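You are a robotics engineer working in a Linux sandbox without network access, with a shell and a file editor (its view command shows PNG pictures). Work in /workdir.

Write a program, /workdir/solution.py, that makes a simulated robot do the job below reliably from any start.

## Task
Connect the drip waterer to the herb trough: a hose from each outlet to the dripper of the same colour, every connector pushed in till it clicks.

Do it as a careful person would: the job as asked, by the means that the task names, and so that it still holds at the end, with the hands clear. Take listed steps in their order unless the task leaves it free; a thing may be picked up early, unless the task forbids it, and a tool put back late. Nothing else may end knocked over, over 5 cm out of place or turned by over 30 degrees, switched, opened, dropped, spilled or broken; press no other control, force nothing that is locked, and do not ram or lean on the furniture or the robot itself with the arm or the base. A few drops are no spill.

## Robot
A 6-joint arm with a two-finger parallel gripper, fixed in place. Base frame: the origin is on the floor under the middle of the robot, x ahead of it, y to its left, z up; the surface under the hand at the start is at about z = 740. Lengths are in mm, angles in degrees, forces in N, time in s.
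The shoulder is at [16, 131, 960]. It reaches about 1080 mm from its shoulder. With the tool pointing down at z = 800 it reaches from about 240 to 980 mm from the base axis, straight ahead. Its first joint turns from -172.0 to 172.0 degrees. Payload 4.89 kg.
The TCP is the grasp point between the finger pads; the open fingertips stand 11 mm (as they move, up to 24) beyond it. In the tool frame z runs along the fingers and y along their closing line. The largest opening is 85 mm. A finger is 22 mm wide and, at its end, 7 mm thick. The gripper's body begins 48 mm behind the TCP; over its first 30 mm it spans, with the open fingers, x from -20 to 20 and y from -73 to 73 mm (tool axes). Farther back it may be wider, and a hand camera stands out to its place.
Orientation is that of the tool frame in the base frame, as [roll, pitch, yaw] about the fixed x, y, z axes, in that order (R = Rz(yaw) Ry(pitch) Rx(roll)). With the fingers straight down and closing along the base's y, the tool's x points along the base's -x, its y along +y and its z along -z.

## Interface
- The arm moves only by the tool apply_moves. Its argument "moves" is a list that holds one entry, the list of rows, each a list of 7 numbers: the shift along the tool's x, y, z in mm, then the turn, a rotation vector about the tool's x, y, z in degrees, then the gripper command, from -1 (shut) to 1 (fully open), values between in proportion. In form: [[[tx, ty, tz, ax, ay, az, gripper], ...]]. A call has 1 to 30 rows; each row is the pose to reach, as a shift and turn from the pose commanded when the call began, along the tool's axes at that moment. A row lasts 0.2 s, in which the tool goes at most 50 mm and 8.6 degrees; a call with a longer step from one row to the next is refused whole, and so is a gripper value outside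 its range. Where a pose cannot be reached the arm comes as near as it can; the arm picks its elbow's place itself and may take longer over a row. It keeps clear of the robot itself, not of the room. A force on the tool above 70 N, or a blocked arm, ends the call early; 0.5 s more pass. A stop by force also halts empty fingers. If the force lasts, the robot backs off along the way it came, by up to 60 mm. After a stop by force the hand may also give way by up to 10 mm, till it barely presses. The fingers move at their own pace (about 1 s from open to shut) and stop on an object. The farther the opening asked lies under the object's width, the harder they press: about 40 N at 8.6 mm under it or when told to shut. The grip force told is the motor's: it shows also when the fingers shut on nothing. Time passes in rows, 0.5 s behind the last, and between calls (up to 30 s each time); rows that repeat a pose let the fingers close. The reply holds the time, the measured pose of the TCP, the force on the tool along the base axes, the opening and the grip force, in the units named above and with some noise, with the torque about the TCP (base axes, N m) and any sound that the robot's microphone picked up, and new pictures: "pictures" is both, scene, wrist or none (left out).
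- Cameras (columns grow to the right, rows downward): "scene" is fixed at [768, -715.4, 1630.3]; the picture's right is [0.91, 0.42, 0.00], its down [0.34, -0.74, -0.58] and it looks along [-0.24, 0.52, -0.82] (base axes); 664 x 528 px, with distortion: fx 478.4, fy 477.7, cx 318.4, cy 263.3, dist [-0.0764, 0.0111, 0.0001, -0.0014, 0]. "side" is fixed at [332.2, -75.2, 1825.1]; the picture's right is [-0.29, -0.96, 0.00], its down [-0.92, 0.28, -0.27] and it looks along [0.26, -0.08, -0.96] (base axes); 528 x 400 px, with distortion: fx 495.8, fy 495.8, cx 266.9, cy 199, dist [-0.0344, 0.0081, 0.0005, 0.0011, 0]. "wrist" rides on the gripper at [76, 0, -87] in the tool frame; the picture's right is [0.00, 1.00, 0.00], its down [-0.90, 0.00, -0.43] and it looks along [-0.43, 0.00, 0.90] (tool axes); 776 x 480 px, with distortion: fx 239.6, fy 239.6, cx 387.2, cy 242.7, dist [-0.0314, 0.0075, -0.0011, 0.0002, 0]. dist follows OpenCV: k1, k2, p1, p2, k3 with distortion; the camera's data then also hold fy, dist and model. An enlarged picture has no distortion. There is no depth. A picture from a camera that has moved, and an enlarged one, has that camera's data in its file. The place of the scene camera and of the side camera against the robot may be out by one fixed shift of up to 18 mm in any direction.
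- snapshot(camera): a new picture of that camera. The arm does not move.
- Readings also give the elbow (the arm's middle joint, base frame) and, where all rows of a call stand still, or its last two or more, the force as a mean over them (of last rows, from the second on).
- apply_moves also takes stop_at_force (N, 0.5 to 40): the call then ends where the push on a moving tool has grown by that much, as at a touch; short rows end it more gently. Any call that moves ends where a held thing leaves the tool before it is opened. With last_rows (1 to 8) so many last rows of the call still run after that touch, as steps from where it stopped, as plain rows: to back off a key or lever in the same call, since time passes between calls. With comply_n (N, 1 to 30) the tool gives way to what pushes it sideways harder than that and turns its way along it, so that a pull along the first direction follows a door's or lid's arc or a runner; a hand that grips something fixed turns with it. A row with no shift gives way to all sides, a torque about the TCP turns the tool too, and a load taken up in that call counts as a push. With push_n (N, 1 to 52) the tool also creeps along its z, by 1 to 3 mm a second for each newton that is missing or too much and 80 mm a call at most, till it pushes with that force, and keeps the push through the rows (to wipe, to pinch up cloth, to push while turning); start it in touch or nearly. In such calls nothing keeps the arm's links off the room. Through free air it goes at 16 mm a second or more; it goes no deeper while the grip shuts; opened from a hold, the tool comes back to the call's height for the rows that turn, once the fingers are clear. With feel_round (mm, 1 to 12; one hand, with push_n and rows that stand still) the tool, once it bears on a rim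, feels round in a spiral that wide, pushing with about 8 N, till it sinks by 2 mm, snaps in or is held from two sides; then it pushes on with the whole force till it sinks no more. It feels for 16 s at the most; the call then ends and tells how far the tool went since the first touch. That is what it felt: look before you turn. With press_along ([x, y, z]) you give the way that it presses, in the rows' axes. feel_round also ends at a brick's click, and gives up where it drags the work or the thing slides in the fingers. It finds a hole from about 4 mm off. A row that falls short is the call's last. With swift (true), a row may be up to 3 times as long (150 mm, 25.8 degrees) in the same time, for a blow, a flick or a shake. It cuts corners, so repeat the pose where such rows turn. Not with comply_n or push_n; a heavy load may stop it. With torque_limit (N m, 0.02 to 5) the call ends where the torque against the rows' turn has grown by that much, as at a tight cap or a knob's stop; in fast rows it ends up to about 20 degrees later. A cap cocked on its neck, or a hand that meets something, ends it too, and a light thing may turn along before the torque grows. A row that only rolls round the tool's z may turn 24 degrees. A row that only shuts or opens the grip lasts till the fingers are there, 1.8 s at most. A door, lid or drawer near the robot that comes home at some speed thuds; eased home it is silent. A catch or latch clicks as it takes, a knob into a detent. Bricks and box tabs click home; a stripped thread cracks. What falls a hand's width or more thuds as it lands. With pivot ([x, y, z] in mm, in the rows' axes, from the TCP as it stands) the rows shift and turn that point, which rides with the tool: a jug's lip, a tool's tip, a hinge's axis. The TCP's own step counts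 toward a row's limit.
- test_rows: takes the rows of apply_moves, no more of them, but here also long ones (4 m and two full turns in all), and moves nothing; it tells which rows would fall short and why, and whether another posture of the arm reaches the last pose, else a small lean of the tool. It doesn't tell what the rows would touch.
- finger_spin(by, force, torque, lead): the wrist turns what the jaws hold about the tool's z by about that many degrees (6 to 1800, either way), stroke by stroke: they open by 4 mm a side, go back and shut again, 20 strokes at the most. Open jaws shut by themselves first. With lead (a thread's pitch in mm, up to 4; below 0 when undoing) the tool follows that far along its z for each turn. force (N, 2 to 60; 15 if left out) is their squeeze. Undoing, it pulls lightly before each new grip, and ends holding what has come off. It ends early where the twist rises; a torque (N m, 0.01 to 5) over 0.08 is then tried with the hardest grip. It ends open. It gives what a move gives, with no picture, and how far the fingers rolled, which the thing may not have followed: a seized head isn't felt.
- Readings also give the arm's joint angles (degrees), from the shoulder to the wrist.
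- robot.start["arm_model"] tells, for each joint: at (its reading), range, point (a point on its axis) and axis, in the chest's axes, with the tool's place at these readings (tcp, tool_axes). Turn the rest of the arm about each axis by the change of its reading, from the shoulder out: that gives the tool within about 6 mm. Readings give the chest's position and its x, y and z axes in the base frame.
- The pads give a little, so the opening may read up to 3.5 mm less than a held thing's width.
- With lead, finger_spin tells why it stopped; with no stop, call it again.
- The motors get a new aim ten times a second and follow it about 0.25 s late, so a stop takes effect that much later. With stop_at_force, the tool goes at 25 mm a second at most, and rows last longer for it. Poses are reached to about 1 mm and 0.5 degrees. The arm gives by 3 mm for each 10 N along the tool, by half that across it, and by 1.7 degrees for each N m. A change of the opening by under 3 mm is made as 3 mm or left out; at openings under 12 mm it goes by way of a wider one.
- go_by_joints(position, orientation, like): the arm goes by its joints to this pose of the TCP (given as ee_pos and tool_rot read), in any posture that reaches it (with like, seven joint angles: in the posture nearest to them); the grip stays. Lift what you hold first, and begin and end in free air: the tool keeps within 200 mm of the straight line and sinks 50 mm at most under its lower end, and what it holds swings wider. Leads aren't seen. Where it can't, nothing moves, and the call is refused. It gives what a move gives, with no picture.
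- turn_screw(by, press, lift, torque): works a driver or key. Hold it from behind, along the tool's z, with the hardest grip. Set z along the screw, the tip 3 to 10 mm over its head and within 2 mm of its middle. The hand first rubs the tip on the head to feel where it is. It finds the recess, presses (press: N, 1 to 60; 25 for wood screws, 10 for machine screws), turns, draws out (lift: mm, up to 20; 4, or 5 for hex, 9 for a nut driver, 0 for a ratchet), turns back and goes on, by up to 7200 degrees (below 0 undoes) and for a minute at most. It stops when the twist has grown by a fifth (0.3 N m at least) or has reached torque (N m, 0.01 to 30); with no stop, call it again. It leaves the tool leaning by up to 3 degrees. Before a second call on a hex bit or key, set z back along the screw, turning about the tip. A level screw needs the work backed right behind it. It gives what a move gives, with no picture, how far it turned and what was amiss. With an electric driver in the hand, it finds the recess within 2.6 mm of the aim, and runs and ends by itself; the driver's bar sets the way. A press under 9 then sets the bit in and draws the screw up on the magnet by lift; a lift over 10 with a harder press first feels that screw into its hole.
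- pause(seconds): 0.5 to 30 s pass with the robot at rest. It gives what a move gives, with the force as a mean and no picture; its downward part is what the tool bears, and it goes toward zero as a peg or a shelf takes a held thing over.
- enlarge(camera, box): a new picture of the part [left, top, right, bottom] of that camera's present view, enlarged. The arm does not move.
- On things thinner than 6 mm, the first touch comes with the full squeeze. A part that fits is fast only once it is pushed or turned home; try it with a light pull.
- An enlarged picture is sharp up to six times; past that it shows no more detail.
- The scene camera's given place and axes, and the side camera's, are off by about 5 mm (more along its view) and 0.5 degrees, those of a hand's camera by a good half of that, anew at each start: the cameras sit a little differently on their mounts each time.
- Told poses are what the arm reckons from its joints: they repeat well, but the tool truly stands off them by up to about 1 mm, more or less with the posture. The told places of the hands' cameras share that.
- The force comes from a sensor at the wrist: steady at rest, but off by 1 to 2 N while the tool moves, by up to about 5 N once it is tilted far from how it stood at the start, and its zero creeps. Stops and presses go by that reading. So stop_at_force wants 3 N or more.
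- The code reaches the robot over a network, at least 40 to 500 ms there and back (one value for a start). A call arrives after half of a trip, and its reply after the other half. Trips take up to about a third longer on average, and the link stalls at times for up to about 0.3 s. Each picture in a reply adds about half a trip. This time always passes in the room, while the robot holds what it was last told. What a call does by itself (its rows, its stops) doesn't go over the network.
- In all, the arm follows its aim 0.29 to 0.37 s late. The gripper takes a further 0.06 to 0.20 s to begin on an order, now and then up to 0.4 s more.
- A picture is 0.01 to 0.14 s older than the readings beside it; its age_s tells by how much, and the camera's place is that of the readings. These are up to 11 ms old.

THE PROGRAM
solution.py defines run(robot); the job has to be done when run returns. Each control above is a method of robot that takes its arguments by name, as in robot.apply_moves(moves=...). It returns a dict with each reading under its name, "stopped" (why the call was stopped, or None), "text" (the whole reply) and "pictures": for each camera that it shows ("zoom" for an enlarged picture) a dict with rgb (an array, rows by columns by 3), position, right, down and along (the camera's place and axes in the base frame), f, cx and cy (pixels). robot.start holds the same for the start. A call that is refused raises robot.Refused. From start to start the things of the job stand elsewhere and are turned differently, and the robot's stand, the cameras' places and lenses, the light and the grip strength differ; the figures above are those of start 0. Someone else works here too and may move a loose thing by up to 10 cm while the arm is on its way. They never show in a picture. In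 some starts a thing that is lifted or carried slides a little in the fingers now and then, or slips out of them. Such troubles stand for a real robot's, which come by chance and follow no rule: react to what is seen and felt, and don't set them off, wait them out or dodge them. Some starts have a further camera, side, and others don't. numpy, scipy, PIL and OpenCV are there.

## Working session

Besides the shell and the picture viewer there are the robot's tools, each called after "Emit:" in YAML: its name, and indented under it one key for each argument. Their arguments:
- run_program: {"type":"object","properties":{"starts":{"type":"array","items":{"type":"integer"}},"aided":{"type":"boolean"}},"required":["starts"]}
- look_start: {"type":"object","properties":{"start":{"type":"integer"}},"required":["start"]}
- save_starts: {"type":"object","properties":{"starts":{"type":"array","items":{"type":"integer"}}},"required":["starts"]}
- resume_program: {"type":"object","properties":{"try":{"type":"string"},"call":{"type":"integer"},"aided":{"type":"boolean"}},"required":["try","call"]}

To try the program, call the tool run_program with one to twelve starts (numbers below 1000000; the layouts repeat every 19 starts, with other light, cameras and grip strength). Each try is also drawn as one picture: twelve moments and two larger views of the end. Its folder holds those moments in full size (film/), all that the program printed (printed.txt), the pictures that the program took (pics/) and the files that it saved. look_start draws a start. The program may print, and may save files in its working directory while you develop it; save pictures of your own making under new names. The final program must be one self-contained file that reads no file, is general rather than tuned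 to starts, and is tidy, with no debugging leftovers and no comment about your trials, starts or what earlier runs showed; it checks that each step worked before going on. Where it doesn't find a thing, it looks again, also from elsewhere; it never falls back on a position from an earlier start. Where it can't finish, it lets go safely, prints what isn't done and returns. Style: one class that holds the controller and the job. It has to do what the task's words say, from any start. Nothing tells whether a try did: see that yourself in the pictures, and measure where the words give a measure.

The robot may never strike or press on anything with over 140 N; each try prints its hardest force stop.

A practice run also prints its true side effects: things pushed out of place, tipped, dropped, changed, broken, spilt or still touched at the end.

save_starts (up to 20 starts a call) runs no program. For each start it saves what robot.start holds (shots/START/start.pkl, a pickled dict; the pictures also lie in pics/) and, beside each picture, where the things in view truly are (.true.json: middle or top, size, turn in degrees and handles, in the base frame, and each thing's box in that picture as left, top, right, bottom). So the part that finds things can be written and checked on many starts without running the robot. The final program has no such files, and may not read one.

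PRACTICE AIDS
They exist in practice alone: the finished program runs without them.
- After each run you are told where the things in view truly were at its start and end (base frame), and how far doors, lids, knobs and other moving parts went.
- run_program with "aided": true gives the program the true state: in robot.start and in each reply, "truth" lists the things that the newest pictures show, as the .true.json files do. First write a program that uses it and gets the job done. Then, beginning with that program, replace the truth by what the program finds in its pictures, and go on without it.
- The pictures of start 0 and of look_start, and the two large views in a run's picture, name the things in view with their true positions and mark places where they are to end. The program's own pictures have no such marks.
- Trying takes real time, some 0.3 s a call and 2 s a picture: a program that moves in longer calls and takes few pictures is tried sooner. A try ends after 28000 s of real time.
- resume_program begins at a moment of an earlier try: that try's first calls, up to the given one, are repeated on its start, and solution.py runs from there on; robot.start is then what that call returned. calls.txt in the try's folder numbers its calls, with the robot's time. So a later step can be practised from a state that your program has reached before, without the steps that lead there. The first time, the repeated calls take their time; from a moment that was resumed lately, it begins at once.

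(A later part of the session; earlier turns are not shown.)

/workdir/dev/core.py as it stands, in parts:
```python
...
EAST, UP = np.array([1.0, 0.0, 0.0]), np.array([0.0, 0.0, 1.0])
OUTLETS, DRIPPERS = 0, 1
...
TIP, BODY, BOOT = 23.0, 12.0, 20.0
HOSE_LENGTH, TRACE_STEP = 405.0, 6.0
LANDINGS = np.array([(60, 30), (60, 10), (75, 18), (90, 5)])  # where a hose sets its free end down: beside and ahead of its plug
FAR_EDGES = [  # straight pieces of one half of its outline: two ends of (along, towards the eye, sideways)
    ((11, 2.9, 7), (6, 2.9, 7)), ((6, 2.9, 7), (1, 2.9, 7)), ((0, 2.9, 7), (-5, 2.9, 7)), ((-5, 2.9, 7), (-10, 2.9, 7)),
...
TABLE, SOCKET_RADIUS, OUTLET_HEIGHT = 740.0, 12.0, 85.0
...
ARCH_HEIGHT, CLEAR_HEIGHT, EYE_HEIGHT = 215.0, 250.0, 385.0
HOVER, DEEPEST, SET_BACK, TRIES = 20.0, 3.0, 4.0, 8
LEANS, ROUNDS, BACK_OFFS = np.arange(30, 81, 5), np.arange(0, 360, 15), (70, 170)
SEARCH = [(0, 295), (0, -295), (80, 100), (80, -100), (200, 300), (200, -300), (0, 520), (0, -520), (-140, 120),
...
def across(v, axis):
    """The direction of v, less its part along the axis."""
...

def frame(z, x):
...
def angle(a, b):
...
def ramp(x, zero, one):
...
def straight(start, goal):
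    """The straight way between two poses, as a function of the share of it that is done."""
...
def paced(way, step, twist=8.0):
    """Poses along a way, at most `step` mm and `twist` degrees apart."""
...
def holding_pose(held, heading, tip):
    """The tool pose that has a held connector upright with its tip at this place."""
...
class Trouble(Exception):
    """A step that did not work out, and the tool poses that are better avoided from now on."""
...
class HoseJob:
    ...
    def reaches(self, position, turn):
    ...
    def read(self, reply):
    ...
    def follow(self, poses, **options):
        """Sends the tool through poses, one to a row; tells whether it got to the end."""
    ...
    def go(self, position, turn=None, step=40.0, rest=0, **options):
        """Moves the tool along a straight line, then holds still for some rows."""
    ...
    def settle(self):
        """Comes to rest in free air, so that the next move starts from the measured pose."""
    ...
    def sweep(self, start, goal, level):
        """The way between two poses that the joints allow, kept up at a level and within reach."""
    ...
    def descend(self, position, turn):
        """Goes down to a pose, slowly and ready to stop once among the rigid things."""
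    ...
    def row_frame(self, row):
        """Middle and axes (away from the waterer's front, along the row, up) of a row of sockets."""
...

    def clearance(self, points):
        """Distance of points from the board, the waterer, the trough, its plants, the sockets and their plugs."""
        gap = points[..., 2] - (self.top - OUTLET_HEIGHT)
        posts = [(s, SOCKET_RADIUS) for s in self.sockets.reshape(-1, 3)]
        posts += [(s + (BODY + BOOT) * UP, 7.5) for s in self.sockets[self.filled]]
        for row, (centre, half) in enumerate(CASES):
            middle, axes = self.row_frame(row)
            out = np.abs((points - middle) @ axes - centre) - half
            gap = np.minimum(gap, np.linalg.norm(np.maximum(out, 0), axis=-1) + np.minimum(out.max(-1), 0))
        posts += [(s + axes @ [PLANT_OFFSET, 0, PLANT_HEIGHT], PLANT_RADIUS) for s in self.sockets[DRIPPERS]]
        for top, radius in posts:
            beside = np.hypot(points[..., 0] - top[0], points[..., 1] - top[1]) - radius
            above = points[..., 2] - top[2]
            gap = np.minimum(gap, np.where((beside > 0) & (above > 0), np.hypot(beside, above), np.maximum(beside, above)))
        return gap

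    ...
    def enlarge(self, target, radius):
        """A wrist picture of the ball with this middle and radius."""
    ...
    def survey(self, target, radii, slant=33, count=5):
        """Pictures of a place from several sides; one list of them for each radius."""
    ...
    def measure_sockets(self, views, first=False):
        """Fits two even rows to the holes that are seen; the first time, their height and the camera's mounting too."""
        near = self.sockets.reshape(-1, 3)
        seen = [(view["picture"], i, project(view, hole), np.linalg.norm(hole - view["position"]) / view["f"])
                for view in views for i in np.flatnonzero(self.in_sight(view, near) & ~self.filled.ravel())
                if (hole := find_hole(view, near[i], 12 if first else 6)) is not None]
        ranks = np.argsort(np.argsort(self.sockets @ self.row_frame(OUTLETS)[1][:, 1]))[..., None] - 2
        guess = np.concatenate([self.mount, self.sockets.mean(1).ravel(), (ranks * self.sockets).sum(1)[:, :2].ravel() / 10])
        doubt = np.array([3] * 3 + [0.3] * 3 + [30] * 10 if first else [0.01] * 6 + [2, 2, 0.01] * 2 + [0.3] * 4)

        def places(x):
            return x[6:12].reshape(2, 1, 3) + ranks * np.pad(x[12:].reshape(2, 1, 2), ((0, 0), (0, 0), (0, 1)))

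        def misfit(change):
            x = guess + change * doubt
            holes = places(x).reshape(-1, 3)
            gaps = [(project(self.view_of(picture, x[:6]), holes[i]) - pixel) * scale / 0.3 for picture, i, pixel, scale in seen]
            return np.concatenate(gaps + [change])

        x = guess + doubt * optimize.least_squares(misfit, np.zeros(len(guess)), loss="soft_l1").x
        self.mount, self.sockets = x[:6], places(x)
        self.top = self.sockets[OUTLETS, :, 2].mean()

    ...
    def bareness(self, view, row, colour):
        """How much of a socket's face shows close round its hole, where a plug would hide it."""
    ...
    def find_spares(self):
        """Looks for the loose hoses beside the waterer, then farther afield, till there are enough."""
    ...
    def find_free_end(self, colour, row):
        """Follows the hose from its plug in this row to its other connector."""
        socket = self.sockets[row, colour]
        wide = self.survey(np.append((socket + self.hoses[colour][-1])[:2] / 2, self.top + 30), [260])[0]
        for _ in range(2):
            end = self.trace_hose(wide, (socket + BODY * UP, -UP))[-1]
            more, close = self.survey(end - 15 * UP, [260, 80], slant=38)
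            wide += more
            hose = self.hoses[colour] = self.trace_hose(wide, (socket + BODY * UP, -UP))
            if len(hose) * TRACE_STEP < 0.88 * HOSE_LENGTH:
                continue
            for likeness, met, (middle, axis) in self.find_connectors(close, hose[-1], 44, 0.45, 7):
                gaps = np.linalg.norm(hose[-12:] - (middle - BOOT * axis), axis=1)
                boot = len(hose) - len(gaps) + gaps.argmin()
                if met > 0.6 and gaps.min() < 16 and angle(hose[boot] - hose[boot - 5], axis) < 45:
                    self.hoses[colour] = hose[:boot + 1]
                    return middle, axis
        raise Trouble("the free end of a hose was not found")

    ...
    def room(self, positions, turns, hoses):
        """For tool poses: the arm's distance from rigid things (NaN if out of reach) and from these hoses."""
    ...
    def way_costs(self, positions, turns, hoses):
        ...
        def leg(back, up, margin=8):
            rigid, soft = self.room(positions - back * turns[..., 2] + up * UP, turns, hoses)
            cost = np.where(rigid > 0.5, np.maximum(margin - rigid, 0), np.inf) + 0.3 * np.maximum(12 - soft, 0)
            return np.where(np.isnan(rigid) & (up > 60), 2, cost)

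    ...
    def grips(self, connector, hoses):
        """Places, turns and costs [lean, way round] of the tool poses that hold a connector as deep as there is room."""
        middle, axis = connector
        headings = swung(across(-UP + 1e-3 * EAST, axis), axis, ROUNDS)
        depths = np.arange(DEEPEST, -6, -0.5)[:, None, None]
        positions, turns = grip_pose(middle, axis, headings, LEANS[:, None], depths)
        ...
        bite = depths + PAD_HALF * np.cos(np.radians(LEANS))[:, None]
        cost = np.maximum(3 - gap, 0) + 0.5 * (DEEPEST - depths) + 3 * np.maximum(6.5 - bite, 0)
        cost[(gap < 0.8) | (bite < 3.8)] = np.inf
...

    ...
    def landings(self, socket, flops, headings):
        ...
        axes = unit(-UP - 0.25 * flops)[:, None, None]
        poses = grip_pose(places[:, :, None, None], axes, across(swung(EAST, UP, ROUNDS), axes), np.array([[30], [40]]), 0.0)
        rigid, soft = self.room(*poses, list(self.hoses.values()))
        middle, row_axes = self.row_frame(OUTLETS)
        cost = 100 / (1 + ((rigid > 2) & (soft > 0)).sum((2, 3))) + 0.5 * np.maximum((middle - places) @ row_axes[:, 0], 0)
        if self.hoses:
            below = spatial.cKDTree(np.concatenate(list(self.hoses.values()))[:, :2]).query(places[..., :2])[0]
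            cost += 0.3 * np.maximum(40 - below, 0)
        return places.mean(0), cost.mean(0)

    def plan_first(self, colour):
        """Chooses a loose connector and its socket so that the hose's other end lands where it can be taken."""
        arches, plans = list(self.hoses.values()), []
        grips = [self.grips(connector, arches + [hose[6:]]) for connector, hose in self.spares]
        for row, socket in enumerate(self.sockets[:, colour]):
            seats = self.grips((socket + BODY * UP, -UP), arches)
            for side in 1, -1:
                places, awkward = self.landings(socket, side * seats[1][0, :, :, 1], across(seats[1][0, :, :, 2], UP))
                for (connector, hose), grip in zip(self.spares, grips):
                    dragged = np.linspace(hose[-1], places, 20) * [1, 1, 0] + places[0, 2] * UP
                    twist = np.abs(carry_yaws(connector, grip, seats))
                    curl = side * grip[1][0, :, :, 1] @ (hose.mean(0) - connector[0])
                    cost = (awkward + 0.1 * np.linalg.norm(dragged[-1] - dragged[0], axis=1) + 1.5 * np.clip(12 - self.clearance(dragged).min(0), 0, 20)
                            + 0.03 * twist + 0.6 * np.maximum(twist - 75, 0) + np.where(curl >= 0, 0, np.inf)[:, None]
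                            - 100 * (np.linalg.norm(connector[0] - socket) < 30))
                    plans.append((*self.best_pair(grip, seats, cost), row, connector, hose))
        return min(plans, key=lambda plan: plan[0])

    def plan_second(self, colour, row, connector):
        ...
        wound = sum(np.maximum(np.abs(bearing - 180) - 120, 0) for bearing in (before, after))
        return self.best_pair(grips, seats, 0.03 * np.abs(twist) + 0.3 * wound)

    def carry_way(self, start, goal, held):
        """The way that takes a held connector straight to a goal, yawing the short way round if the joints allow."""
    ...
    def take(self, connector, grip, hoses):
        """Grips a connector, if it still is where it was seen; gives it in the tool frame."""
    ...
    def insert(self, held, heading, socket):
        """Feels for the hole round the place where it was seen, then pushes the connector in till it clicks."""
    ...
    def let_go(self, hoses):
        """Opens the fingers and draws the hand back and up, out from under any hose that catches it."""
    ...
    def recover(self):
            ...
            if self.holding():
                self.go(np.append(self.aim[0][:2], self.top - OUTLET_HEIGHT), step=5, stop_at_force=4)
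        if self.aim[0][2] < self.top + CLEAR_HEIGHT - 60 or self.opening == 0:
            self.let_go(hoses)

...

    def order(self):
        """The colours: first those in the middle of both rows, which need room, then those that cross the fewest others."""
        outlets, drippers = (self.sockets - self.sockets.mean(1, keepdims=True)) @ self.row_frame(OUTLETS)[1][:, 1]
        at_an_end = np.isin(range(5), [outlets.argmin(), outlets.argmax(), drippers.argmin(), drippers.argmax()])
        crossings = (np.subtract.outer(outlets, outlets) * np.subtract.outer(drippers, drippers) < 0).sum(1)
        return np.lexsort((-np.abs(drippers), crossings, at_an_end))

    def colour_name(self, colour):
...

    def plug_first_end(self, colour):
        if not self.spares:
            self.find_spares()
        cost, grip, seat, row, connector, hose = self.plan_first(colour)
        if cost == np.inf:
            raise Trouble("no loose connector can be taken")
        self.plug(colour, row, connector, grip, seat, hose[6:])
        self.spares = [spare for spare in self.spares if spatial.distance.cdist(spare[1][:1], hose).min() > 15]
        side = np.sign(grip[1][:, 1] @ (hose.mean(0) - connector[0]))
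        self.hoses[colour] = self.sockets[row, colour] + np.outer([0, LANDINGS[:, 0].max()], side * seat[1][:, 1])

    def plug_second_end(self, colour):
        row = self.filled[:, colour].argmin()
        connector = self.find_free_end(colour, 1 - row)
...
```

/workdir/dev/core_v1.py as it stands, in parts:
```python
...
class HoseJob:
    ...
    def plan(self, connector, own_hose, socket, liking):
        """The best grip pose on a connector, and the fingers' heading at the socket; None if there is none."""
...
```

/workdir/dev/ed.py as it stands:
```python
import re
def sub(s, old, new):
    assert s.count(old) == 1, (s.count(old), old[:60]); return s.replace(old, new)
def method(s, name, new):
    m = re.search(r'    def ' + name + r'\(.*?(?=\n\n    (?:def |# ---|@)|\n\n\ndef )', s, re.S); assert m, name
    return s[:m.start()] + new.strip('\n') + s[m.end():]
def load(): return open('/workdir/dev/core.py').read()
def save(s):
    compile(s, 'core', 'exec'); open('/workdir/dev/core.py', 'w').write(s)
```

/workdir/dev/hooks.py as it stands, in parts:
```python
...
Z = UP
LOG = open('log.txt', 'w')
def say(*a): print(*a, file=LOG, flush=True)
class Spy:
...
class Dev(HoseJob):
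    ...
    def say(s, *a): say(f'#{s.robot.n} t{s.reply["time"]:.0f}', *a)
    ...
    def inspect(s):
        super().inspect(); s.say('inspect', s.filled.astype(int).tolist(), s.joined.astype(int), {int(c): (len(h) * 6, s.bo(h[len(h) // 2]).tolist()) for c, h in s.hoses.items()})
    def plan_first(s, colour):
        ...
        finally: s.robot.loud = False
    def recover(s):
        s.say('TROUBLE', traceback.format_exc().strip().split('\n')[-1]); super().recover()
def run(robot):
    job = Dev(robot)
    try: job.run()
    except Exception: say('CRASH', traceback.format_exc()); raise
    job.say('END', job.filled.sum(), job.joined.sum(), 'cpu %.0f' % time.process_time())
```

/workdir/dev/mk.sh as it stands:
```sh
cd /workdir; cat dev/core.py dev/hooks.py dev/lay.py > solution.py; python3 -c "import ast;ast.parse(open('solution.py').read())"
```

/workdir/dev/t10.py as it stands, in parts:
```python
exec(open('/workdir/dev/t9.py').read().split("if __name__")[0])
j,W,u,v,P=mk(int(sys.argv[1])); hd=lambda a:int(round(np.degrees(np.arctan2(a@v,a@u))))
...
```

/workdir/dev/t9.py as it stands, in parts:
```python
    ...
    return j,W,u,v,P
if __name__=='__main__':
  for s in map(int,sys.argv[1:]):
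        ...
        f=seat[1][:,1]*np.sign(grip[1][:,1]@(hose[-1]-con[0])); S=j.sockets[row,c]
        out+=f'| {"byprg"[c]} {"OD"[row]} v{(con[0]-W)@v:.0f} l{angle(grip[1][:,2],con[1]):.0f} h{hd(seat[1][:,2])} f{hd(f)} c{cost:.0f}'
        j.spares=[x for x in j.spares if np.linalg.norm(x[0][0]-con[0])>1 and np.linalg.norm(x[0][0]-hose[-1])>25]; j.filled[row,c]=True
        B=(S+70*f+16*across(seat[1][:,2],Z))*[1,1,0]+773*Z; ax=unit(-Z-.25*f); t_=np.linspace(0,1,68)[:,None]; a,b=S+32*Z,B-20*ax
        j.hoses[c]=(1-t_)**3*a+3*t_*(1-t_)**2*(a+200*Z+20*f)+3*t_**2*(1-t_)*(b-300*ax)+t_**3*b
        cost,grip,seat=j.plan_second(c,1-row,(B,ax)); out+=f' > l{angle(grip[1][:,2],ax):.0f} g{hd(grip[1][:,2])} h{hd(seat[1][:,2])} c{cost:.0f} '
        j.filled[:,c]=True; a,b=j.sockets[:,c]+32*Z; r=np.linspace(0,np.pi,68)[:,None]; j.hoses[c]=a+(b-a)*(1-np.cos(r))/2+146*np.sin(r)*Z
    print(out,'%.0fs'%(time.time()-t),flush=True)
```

```bash
cd /workdir; cat > /tmp/e.py <<'E'
exec(open('/workdir/dev/ed.py').read()); s=load()
s=sub(s,"LANDINGS = np.array([(60, 30), (60, 10), (75, 18), (90, 5)])  # where a hose sets its free end down: beside and ahead of its plug\n",
 "HANG = 175.0  # how far a hose's free end hangs below the other, when that is held upright\nLANDINGS = np.array([(64, 2), (64, 12), (66, 22), (72, 10)])  # and how far beside and ahead of it\n")
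s=sub(s,'''        middle, row_axes = self.row_frame(OUTLETS)
        cost = 100 / (1 + ((rigid > 2) & (soft > 0)).sum((2, 3))) + 0.5 * np.maximum((middle - places) @ row_axes[:, 0], 0)
        if self.hoses:
            below = spatial.cKDTree(np.concatenate(list(self.hoses.values()))[:, :2]).query(places[..., :2])[0]
            cost += 0.3 * np.maximum(40 - below, 0)
        return places.mean(0), cost.mean(0)
''','''        middle, row_axes = self.row_frame(OUTLETS)
        cost = 100 / (1 + 2 * ((rigid > 1.5) & (soft > 0)).sum((2, 3))) + np.maximum((middle - places) @ row_axes[:, 0], 0)
        return places.mean(0), cost.mean(0)

    def crossing(self, points):
        """How near points come to lying under or over a plugged hose, from 0 to 1."""
        if not self.hoses:
            return np.zeros(points.shape[:-1])
        return ramp(spatial.cKDTree(np.concatenate(list(self.hoses.values()))[:, :2]).query(points[..., :2])[0], 45, 10)

    def scarce(self, colour):
        """For each spare, whether the hoses on its side of the waterer are all needed by other colours."""
        middle, axes = self.row_frame(OUTLETS)
        sides = np.sign([(connector[0] - middle) @ axes[:, 1] for connector, _ in self.spares])
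        wanted = np.sign(self.ranks().sum(0))[~self.filled.any(0) & (np.arange(5) != colour)]
        return [(sides == side).sum() <= 2 * (wanted == side).sum() for side in sides]
''')
s=sub(s,"np.array([[30], [40]]), 0.0)","np.array([[30], [35], [42]]), 0.0)")
s=sub(s,'''                for (connector, hose), grip in zip(self.spares, grips):
                    dragged = np.linspace(hose[-1], places, 20) * [1, 1, 0] + places[0, 2] * UP
''','''                for (connector, hose), grip, scarce in zip(self.spares, grips, self.scarce(colour)):
''')
s=sub(s,'''                    cost = (awkward + 0.1 * np.linalg.norm(dragged[-1] - dragged[0], axis=1) + 1.5 * np.clip(12 - self.clearance(dragged).min(0), 0, 20)
                            + 0.03 * twist + 0.6 * np.maximum(twist - 75, 0) + np.where(curl >= 0, 0, np.inf)[:, None]
                            - 100 * (np.linalg.norm(connector[0] - socket) < 30))
''','''                    cost = (awkward + 50 * self.crossing(np.linspace(hose[-1], places, 20)).max(0) + 40 * scarce
                            + 0.03 * twist + 0.6 * np.maximum(twist - 75, 0) + np.where(curl >= 0, 0, np.inf)[:, None]
                            + np.interp(np.linalg.norm(connector[0] - socket), [25, 35, 635], [-100, 0, 40]))
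''')
s=sub(s,"0.03 * np.abs(twist) + 0.3 * wound)","0.03 * np.abs(after - before) + 0.05 * np.abs(after - 180) + 0.3 * wound)")
s=sub(s,'''    def clearance(self, points):''','''    def ranks(self):
        """Each socket's number in its row, from -2 to 2."""
        return np.argsort(np.argsort(self.sockets @ self.row_frame(OUTLETS)[1][:, 1])) - 2

    def clearance(self, points):''')
s=sub(s,"ranks = np.argsort(np.argsort(self.sockets @ self.row_frame(OUTLETS)[1][:, 1]))[..., None] - 2","ranks = self.ranks()[..., None]")
s=method(s,'order','''
    def order(self):
        """The colours: first those in the middle of both rows, which need room, then those that cross the fewest others."""
        outlets, drippers = ranks = self.ranks()
        crossings = (np.subtract.outer(outlets, outlets) * np.subtract.outer(drippers, drippers) < 0).sum(1)
        return np.lexsort((-np.abs(drippers), crossings, np.abs(ranks).max(0) == 2))
''')
s=method(s,'carry','''
    def plan_carry(self, held, goal, hoses, tether, hang):
        """Two ways, up and across, that bring a held connector over a goal.

        The hose's other end is either plugged in at `tether` or dangles at `hang` in the tool frame.
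        """
        position, turn = self.aim
        upright = Rotation.align_vectors([goal[1] @ held[1]], [turn @ held[1]])[0].as_matrix() @ turn
        first, last = position + turn @ held[0], goal[0] + goal[1] @ held[0]
        tree = spatial.cKDTree(np.concatenate(hoses + [np.zeros((1, 3))]))
        plans, share = [], np.linspace(0, 1, 30)[:, None]
        for level, tipped in itertools.product(np.arange(max(first[2] + LIFT, last[2]), self.top + 420, 25), (upright, turn)):
            start, end = (np.append(first[:2], level) - tipped @ held[0], tipped), (goal[0] + (level - last[2]) * UP, goal[1])
            ways = (straight((position + LIFT * UP, turn), start),
                    self.carry_way(start, end, held) or self.sweep(start, end, min(start[0][2], end[0][2])))
            positions, turns = (np.concatenate(both) for both in zip(ways[0](share[::3]), ways[1](share)))
            rigid, soft = self.room(positions, turns, hoses)
            tips, boots = (positions + turns @ (held[0] + along * held[1]) for along in (TIP, -BOOT))
            rigid = np.nan_to_num(np.minimum(rigid, self.clearance(tips) - 3), nan=-30)
            soft = np.minimum(soft, tree.query(tips)[0] - 8)[10:]
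            cost = 10 * np.maximum(8 - rigid, 0).max() + 0.2 * np.maximum(12 - soft, 0).sum() + 0.03 * level
            if tether is not None:
                cost += 0.5 * max(np.linalg.norm(boots - tether, axis=1).max() - 0.72 * HOSE_LENGTH, 0)
            if hang is not None:
                dangling = (positions + turns @ hang)[10:] - TIP * UP
                cost += np.maximum(20 - self.clearance(dangling), 0).clip(0, 30).max() + 8 * (tipped is turn)
                cost += 40 * (self.crossing(dangling) * (dangling[:, 2] < self.top + ARCH_HEIGHT)).max()
            plans.append((cost, ways))
        return min(plans, key=lambda plan: plan[0])[1]

    def carry(self, held, goal, hoses, tether=None, hang=None):
        """Lifts a held connector over what is in the way and lowers it to a goal."""
        up, over = self.plan_carry(held, goal, hoses, tether, hang)
        rows = paced(straight(self.aim, up(0)), 12) + paced(up, 15, 5) + paced(over, 20, 4)
        if not (self.follow(rows, **({"stop_at_force": 6} if self.filled.any() else {})) and self.descend(*goal)):
            raise Trouble("a connector was lost or stopped on its way")
        self.settle()
''')
s=sub(s,"HOVER, DEEPEST, SET_BACK, TRIES = 20.0, 3.0, 4.0, 8","LIFT, HOVER, DEEPEST, SET_BACK, TRIES = 60.0, 20.0, 3.0, 4.0, 8")
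s=method(s,'plug','''
    def plug(self, colour, row, connector, grip, seat, own_hose, landing=None):
        """Takes a connector, brings it to a socket and clicks it in."""
        others = [hose for other, hose in self.hoses.items() if other != colour]
        socket, heading = self.sockets[row, colour], across(seat[1][:, 2], UP)
        held = self.take(connector, grip, others + [own_hose])
        hover = holding_pose(held, heading, socket + HOVER * UP)
        if landing is None:
            self.carry(held, hover, others, tether=self.sockets[1 - row, colour] + (BODY + BOOT) * UP)
        else:
            self.carry(held, hover, others, hang=held[0] + (landing - socket - HANG * UP) @ hover[1])
        view = self.enlarge(socket, 30)
        if angle(view["position"] - socket, UP) < 72 and self.bareness(view, row, colour) < 0.25:
            raise Trouble("a socket is covered or no longer where it was seen", seat)
        self.insert(held, heading, socket)
        self.filled[row, colour] = True
        self.let_go(others)
''')
s=method(s,'plug_first_end','''
    def plug_first_end(self, colour):
        if not self.spares:
            self.find_spares()
        cost, grip, seat, row, connector, hose = self.plan_first(colour)
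        if cost == np.inf:
            raise Trouble("no loose connector can be taken")
        socket, flop = self.sockets[row, colour], np.sign(grip[1][:, 1] @ (hose.mean(0) - connector[0])) * seat[1][:, 1]
        landing = socket + LANDINGS.mean(0) @ [flop, across(seat[1][:, 2], UP)]
        self.plug(colour, row, connector, grip, seat, hose[6:], landing)
        self.spares = [spare for spare in self.spares if spatial.distance.cdist(spare[1][:1], hose).min() > 15]
        self.hoses[colour] = np.array([socket, landing])
''')
s=sub(s,"wide = self.survey(np.append((socket + self.hoses[colour][-1])[:2] / 2, self.top + 30), [260])[0]","wide = self.survey(np.append((socket + 3 * self.hoses[colour][-1])[:2] / 4, self.top + 30), [260])[0]")
save(s)
s=open('/workdir/dev/t9.py').read()
s=s.replace("B=(S+70*f+16*across(seat[1][:,2],Z))*[1,1,0]+773*Z","B=(S+64*f+12*across(seat[1][:,2],Z))*[1,1,0]+774*Z").replace("-Z-.25*f","-Z-.36*f")
s=s.replace("        j.spares=[x","""        H=across(seat[1][:,2],Z); held=((con[0]-grip[0])@grip[1],con[1]@grip[1]); j.aim=grip; hv=holding_pose(held,H,S+20*Z); out+=cr(j,held,hv,list(j.hoses.values()),None,held[0]+(66*f+12*H-175*Z)@hv[1])
        j.spares=[x""")
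s=s.replace("        j.filled[:,c]=True;","""        held=((B-grip[0])@grip[1],ax@grip[1]); j.aim=grip; out+=cr(j,held,holding_pose(held,across(seat[1][:,2],Z),j.sockets[1-row,c]+20*Z),[h for k,h in j.hoses.items() if k!=c],S+32*Z,None)
        j.filled[:,c]=True;""").replace("c{cost:.0f} '","c{cost:.0f}'")
s=s.replace("if __name__","""def cr(j,held,goal,hoses,tether,hang):
    up,ov=j.plan_carry(held,goal,hoses,tether,hang); sh=np.linspace(0,1,30)[:,None]; bad=sum((~j.reaches(*w(sh))).sum() for w in (up,ov)); p,t=up(1)
    return f' z{(p+t@held[0])[2]:.0f}'+('' if (t@held[1])[2]<-.999 else '*')+(f' BAD{bad}' if bad else '')
if __name__""")
open('/workdir/dev/t9.py','w').write(s)
E
python3 /tmp/e.py; (python3 dev/t9.py 0 1 2 3 4 5 6 7 8 9 > /tmp/a.txt 2>&1 &  python3 dev/t9.py 10 11 12 13 14 15 16 17 18 > /tmp/b.txt 2>&1; wait); cat /tmp/a.txt /tmp/b.txt | sed 's/ f-\?[0-9]* / /g'
```

```text
L 0 | y D v244 l35 h-62 c53 z1055 > l35 g60 h-2 c20 z879| b D v-221 l35 h-2 c34 z980 > l35 g57 h-17 c20 z879| r O v284 l35 h-17 c29 z979 > l35 g-43 h-47 c17 z905| g D v364 l35 h-17 c35 z980 > l35 g-96 h-2 c21 z1054| p O v-311 l50 h13 c43 z979 > l55 g27 h43 c70 z1055* 53s
L 1 | y D v244 l35 h-59 c73 z1055 > l35 g52 h-14 c19 z879| b D v-221 l35 h1 c28 z980 > l35 g81 h-14 c16 z879| r O v284 l35 h-14 c28 z979 > l35 g-39 h-44 c17 z905| g D v364 l35 h-14 c37 z980 > l35 g-83 h1 c23 z1054| p O v-311 l35 h16 c33 z979 > l50 g32 h46 c72 z1055* 52s
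L 2 | y D v244 l50 h-56 c103 z1055 > l35 g55 h-11 c23 z879| b D v-221 l70 h4 c59 z980 > l40 g38 h-26 c23 z904*| r O v284 l45 h-11 c38 z979 > l35 g-37 h-41 c17 z905| g D v364 l50 h-11 c45 z980 > l35 g-80 h4 c22 z1054| p O v-311 l80 h64 c205 z1054 > l30 g-26 h49 cinf z1055* 45s
L 3 | y D v244 l35 h-62 c56 z1055 > l35 g60 h-2 c19 z879| b D v-221 l35 h-2 c27 z980 > l35 g88 h-17 c15 z879| r O v284 l35 h-17 c29 z979 > l35 g-43 h-47 c17 z905| g D v364 l40 h-17 c41 z980 > l35 g-75 h-2 c27 z1054| p O v-311 l35 h13 c31 z979 > l55 g27 h43 c70 z1055* 51s
L 4 | y D v244 l35 h-57 c78 z1055 > l35 g54 h-12 c23 z879| b D v-221 l60 h3 c53 z980 > l40 g37 h-27 c22 z904*| r O v284 l35 h-12 c31 z979 > l35 g-38 h-42 c17 z905| g D v364 l35 h-12 c37 z980 > l35 g-102 h3 c21 z1054| p O v-311 l75 h3 c56 z979 > l50 g19 h48 c70 z1055* 45s
L 5 | y D v244 l35 h-58 c80 z1055 > l35 g53 h-13 c22 z879| b D v-221 l65 h2 c47 z980 > l40 g36 h-13 c22 z879| r O v284 l40 h-13 c33 z979 > l35 g-39 h-43 c17 z905| g D v364 l40 h-13 c42 z980 > l35 g-92 h2 c21 z1054| p O v-311 l70 h2 c53 z979 > l50 g18 h47 c70 z1055* 38s
L 6 | y D v244 l35 h-63 c54 z1055 > l35 g59 h-3 c19 z879| b D v-221 l35 h-3 c27 z980 > l35 g88 h-18 c15 z879| r O v284 l35 h-18 c28 z979 > l35 g-43 h-48 c17 z905| g D v364 l35 h-18 c35 z980 > l35 g-87 h-3 c24 z1054*| p O v-311 l35 h12 c31 z979 > l55 g26 h42 c68 z1055* 48s
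L 7 | y D v244 l35 h-60 c57 z1055* > l35 g51 h75 c22 z879| b D v-221 l35 h0 c27 z980* > l35 g100 h75 c17 z879| r O v284 l40 h-45 c67 z954 > l40 g-102 h-60 c43 z880| g D v364 l35 h-15 c35 z980 > l35 g-116 h-75 c63 z1029| p O v-311 l75 h45 c93 z979 > l30 g105 h60 c93 z1055* 44s
L 8 | y D v244 l35 h-63 c54 z1055 > l35 g59 h-3 c19 z879| b D v-221 l50 h-3 c37 z980 > l35 g66 h-18 c17 z879| r O v284 l35 h-18 c30 z979 > l35 g-44 h-48 c17 z905| g D v364 l35 h-18 c40 z980 > l35 g-87 h-3 c23 z1054*| p O v-311 l55 h12 c44 z979 > l55 g26 h42 c68 z1055* 45s
L 9 | y D v244 l35 h-55 c94 z1055 > l35 g56 h-25 c24 z879| b D v-221 l45 h-10 c40 z980 > l35 g59 h-10 c17 z879| r O v284 l35 h-10 c29 z979 > l35 g-36 h-40 c17 z905| g D v364 l35 h-10 c34 z980 > l35 g-90 h5 c21 z1054| p O v-311 l60 h5 c46 z979 > l55 g18 h50 c72 z1055* 40s
L10 | y D v244 l35 h-61 c54 z1055 > l35 g60 h-1 c20 z879| b D v-221 l35 h-1 c28 z980 > l35 g68 h-16 c17 z879| r O v284 l35 h-31 c30 z979 > l35 g-68 h-46 c21 z905| g D v364 l35 h-16 c35 z980 > l35 g-96 h-1 c22 z1054| p O v-311 l35 h14 c33 z979 > l55 g27 h44 c70 z1055* 53s
L11 | y D v244 l50 h-58 c84 z1055 > l35 g53 h-13 c21 z879| b D v-221 l55 h2 c45 z980 > l40 g36 h-13 c22 z879| r O v284 l45 h-13 c38 z979 > l35 g-39 h-43 c17 z905| g D v364 l50 h-13 c48 z980 > l35 g-82 h2 c23 z1054| p O v-311 l65 h2 c48 z979 > l50 g18 h47 c71 z1055* 47s
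L12 | y D v244 l35 h-61 c55 z1055 > l35 g61 h-1 c20 z879| b D v-221 l35 h-1 c27 z980 > l35 g100 h-16 c14 z879| r O v284 l35 h-16 c29 z979 > l35 g-42 h-61 c18 z905| g D v364 l40 h-16 c41 z980 > l35 g-75 h-1 c28 z1054| p O v-311 l35 h14 c31 z979 > l55 g27 h44 c71 z1055* 52s
L13 | y D v244 l35 h-64 c75 z1055 > l35 g57 h-4 c18 z879| b D v-221 l65 h-4 c58 z980 > l40 g30 h-19 c21 z879| r O v284 l35 h-19 c31 z979 > l35 g-45 h-49 c17 z905| g D v364 l35 h-4 c37 z980 > l35 g-73 h11 c21 z1054| p O v-311 l75 h-4 c59 z979 > l50 g12 h56 c71 z1055* 47s
L14 | y D v244 l35 h-60 c58 z1055 > l35 g61 h0 c22 z879| b D v-221 l45 h0 c37 z980 > l35 g58 h-15 c21 z879| r O v284 l35 h-15 c28 z979 > l35 g-41 h-45 c17 z905| g D v364 l35 h-15 c35 z980 > l35 g-95 h0 c21 z1054| p O v-311 l55 h0 c44 z979 > l50 g16 h60 c71 z1055* 48s
L15 | y D v244 l35 h-57 c63 z1055 > l35 g54 h-12 c23 z879| b D v-221 l40 h-12 c37 z980 > l35 g57 h-12 c17 z879| r O v284 l35 h-12 c28 z979 > l35 g-38 h-42 c17 z905| g D v364 l35 h-12 c34 z980 > l35 g-91 h3 c21 z1054| p O v-311 l50 h3 c43 z979 > l50 g19 h48 c71 z1055* 44s
L16 | y D v244 l35 h-64 c56 z1055 > l35 g58 h-4 c18 z879| b D v-221 l35 h-4 c28 z980 > l35 g87 h-19 c15 z879| r O v284 l35 h-19 c33 z979 > l35 g-44 h-49 c17 z905| g D v364 l50 h-19 c45 z980 > l35 g-77 h11 c28 z1054*| p O v-311 l35 h11 c33 z979 > l55 g25 h41 c68 z1055* 47s
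L17 | y D v244 l35 h-57 c63 z1055 > l35 g54 h-12 c23 z879| b D v-221 l40 h-12 c37 z980 > l35 g57 h-12 c17 z879| r O v284 l35 h-12 c29 z979 > l35 g-38 h-42 c17 z905| g D v364 l35 h-12 c34 z980 > l35 g-81 h3 c22 z1054| p O v-311 l60 h3 c46 z979 > l50 g19 h48 c71 z1055* 46s
L18 | y D v244 l35 h-63 c54 z1055 > l35 g59 h-3 c18 z879| b D v-221 l35 h-3 c27 z980 > l35 g98 h-18 c14 z879| r O v284 l35 h-18 c29 z979 > l35 g-44 h-33 c18 z905| g D v364 l35 h-18 c41 z980 > l35 g-76 h-3 c28 z1054*| p O v-311 l35 h12 c31 z979 > l55 g26 h42 c68 z1055* 48s
```

```bash
cd /workdir; cat > /tmp/e.py <<'E'
exec(open('/workdir/dev/ed.py').read()); s=load()
s=method(s,'order','''
    def order(self):
        """The colours: first any in the middle of both rows, which needs room, then on from the trough's nearer end."""
        ranks = self.ranks()
        at_an_end = np.abs(ranks).max(0) == 2
        return np.lexsort((ranks[DRIPPERS] * (-1 if ranks[DRIPPERS, ~at_an_end].sum() > 0 else 1), at_an_end))
''')
s=sub(s,"np.inf) + 0.3 * np.maximum(12 - soft, 0)","np.inf) + 0.3 * np.clip(12 - soft, 0, 25)")
s=sub(s,"0.2 * np.maximum(12 - soft, 0).sum()","0.2 * np.clip(12 - soft, 0, 25).sum()")
s=sub(s,"depths = np.arange(DEEPEST, -6, -0.5)","depths = np.arange(-6, 7, 0.5)")
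s=sub(s,"0.5 * (DEEPEST - depths)","0.5 * np.abs(depths - DEPTH)")
s=sub(s,"HOVER, DEEPEST,","HOVER, DEPTH,")
s=sub(s,"np.arange(30, 81, 5)","np.arange(30, 86, 5)")
s=sub(s,"0.6 * np.maximum(twist - 75, 0)","0.2 * np.maximum(twist - 100, 0)")
s=sub(s,"0.05 * np.abs(after - 180) + 0.3 * wound)","0.05 * np.abs(after - 180) + 0.2 * wound\n                              + 0.5 * np.maximum(LEANS - 35, 0)[:, None, None])")
s=sub(s,'''    def plug_first_end(self, colour):''','''    def fetch_spare(self):
        """Lays a connector that lies too far out beside the waterer; tells whether there was one."""
        arches, (middle, axes) = list(self.hoses.values()), self.row_frame(OUTLETS)
        for connector, hose in sorted(self.spares, key=lambda spare: np.linalg.norm(spare[0][0] - self.shoulder)):
            shift = (middle + axes @ [-25, np.copysign(205, (connector[0] - middle) @ axes[:, 1]), 0] - connector[0]) * [1, 1, 0]
            positions, turns, costs = self.grips(connector, arches + [hose[6:]])
            best = np.unravel_index(costs.argmin(), costs.shape)
            if np.linalg.norm(shift) > 50 and costs[best] < np.inf:
                self.take(connector, (positions[best], turns[best]), arches)
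                self.taken_at = positions[best] + shift, turns[best]
                return True
        return False

    def plug_first_end(self, colour):''')
s=sub(s,'''        if cost == np.inf:
            raise Trouble("no loose connector can be taken")
''','''        if cost > AWKWARD and self.fetch_spare() or cost == np.inf:
            raise Trouble("no loose connector lies where it can be taken well")
''')
s=sub(s,"SET_BACK, TRIES = 60.0, 20.0, 3.0, 4.0, 8","SET_BACK = 60.0, 20.0, 3.0, 4.0\nTRIES, AWKWARD = 8, 150  # failures allowed for a colour; the cost of a plan that is better not tried")
s=sub(s,"self.go(np.append(self.aim[0][:2], self.top - OUTLET_HEIGHT), step=5, stop_at_force=4)","self.go(np.append(self.aim[0][:2], self.top - OUTLET_HEIGHT), step=2, stop_at_force=4)")
save(s)
s=open('/workdir/dev/hooks.py').read()
s=s.replace("""    def recover(s):
        s.say('TROUBLE', traceback.format_exc().strip().split('\\n')[-1]); super().recover()
""","""    def recover(s):
        s.say('TROUBLE', traceback.format_exc().strip().split('\\n')[-1].split('Trouble: ')[-1]); super().recover(); s.bad = getattr(s, 'bad', 0) + 1
        if s.bad >= CAP or s.reply['time'] > 2600: s.inspect(); raise KeyboardInterrupt
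    def track_row(s, views, row):
        r = super().track_row(views, row)
        if r: s.say('ROW MOVED', row, s.bo(s.sockets[row]).tolist())
        return r
    def bareness(s, view, row, colour):
        r = super().bareness(view, row, colour); say(f'  bare #{view["id"]} {row} {colour} filled {s.filled[row, colour]} {r:.2f}'); return r
    def follow(s, poses, **k):
        r = super().follow(poses, **k)
        if not r: s.say('STOP in', '<'.join(f.name for f in traceback.extract_stack()[-2:-5:-1]), s.bo(s.pose[0]), s.force, str(s.reply['stopped'])[:50])
        return r
""")
s=s.replace("    except Exception: say('CRASH'","    except KeyboardInterrupt: job.say('CAPPED')\n    except Exception: say('CRASH'").replace("LOG = open","CAP = 4\nLOG = open")
s=s.replace("s.bo(h[len(h) // 2]).tolist()) for c, h in s.hoses.items()})","*s.bo(h[len(h) // 2]).tolist()) for c, h in s.hoses.items()}); say('  sockets', (s.sockets.mean(1)), s.mount)")
open('/workdir/dev/hooks.py','w').write(s)
E
python3 /tmp/e.py; sh dev/mk.sh; (python3 dev/t9.py 0 7 > /tmp/a.txt 2>&1 &  python3 dev/t9.py 2 13 > /tmp/b.txt 2>&1; wait); cat /tmp/a.txt /tmp/b.txt | sed 's/ f-\?[0-9]* / /g'
```

```text
L 0 | y D v244 l35 h-62 c53 z1055 > l35 g60 h-2 c20 z879| b D v-221 l35 h-2 c34 z980 > l35 g57 h-17 c20 z879| p O v-311 l50 h13 c43 z979 > l35 g39 h-47 c52 z1055*| r O v284 l35 h-17 c29 z979 > l35 g-43 h-47 c17 z905| g D v364 l35 h-17 c35 z980 > l35 g-96 h-2 c21 z1054 51s
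L 7 | y D v244 l35 h-60 c57 z1055* > l35 g51 h75 c22 z879| b D v-221 l35 h0 c27 z980* > l35 g100 h75 c17 z879| p O v-311 l75 h45 c92 z979 > l35 g103 h-30 c71 z1055*| r O v284 l40 h-45 c67 z954 > l40 g-102 h-60 c44 z880| g D v364 l35 h-15 c35 z980 > l35 g-116 h-75 c63 z1029 41s
L 2 | y D v244 l50 h-56 c103 z1055 > l35 g55 h-11 c23 z879| b D v-221 l75 h4 c58 z980 > l35 g41 h-11 c25 z879| p O v324 l50 h4 c143 z1254 > l35 g30 h-41 c53 z1055*| r O v364 l50 h-11 c84 z979 > l35 g-37 h-41 c17 z905 NONE 42s
L13 | y D v244 l35 h-64 c75 z1055 > l35 g57 h-4 c18 z879| b D v-221 l65 h-4 c58 z980 > l35 g33 h-19 c22 z879| p O v-311 l75 h-4 c57 z979 > l35 g22 h-49 c52 z1055*| r O v284 l35 h-19 c31 z979 > l35 g-45 h-49 c17 z905| g D v364 l35 h-4 c37 z980 > l35 g-73 h11 c21 z1054 40s
```

```bash
cd /workdir; sed -i 's/TRIES, AWKWARD = 8, 150/TRIES, AWKWARD = 8, 125/; s/0.05 \* np.abs(after - 180) + 0.2 \* wound/0.05 * np.abs(after - 180) + 0.3 * wound/' dev/core.py; sh dev/mk.sh
```

```text
(no output)
```

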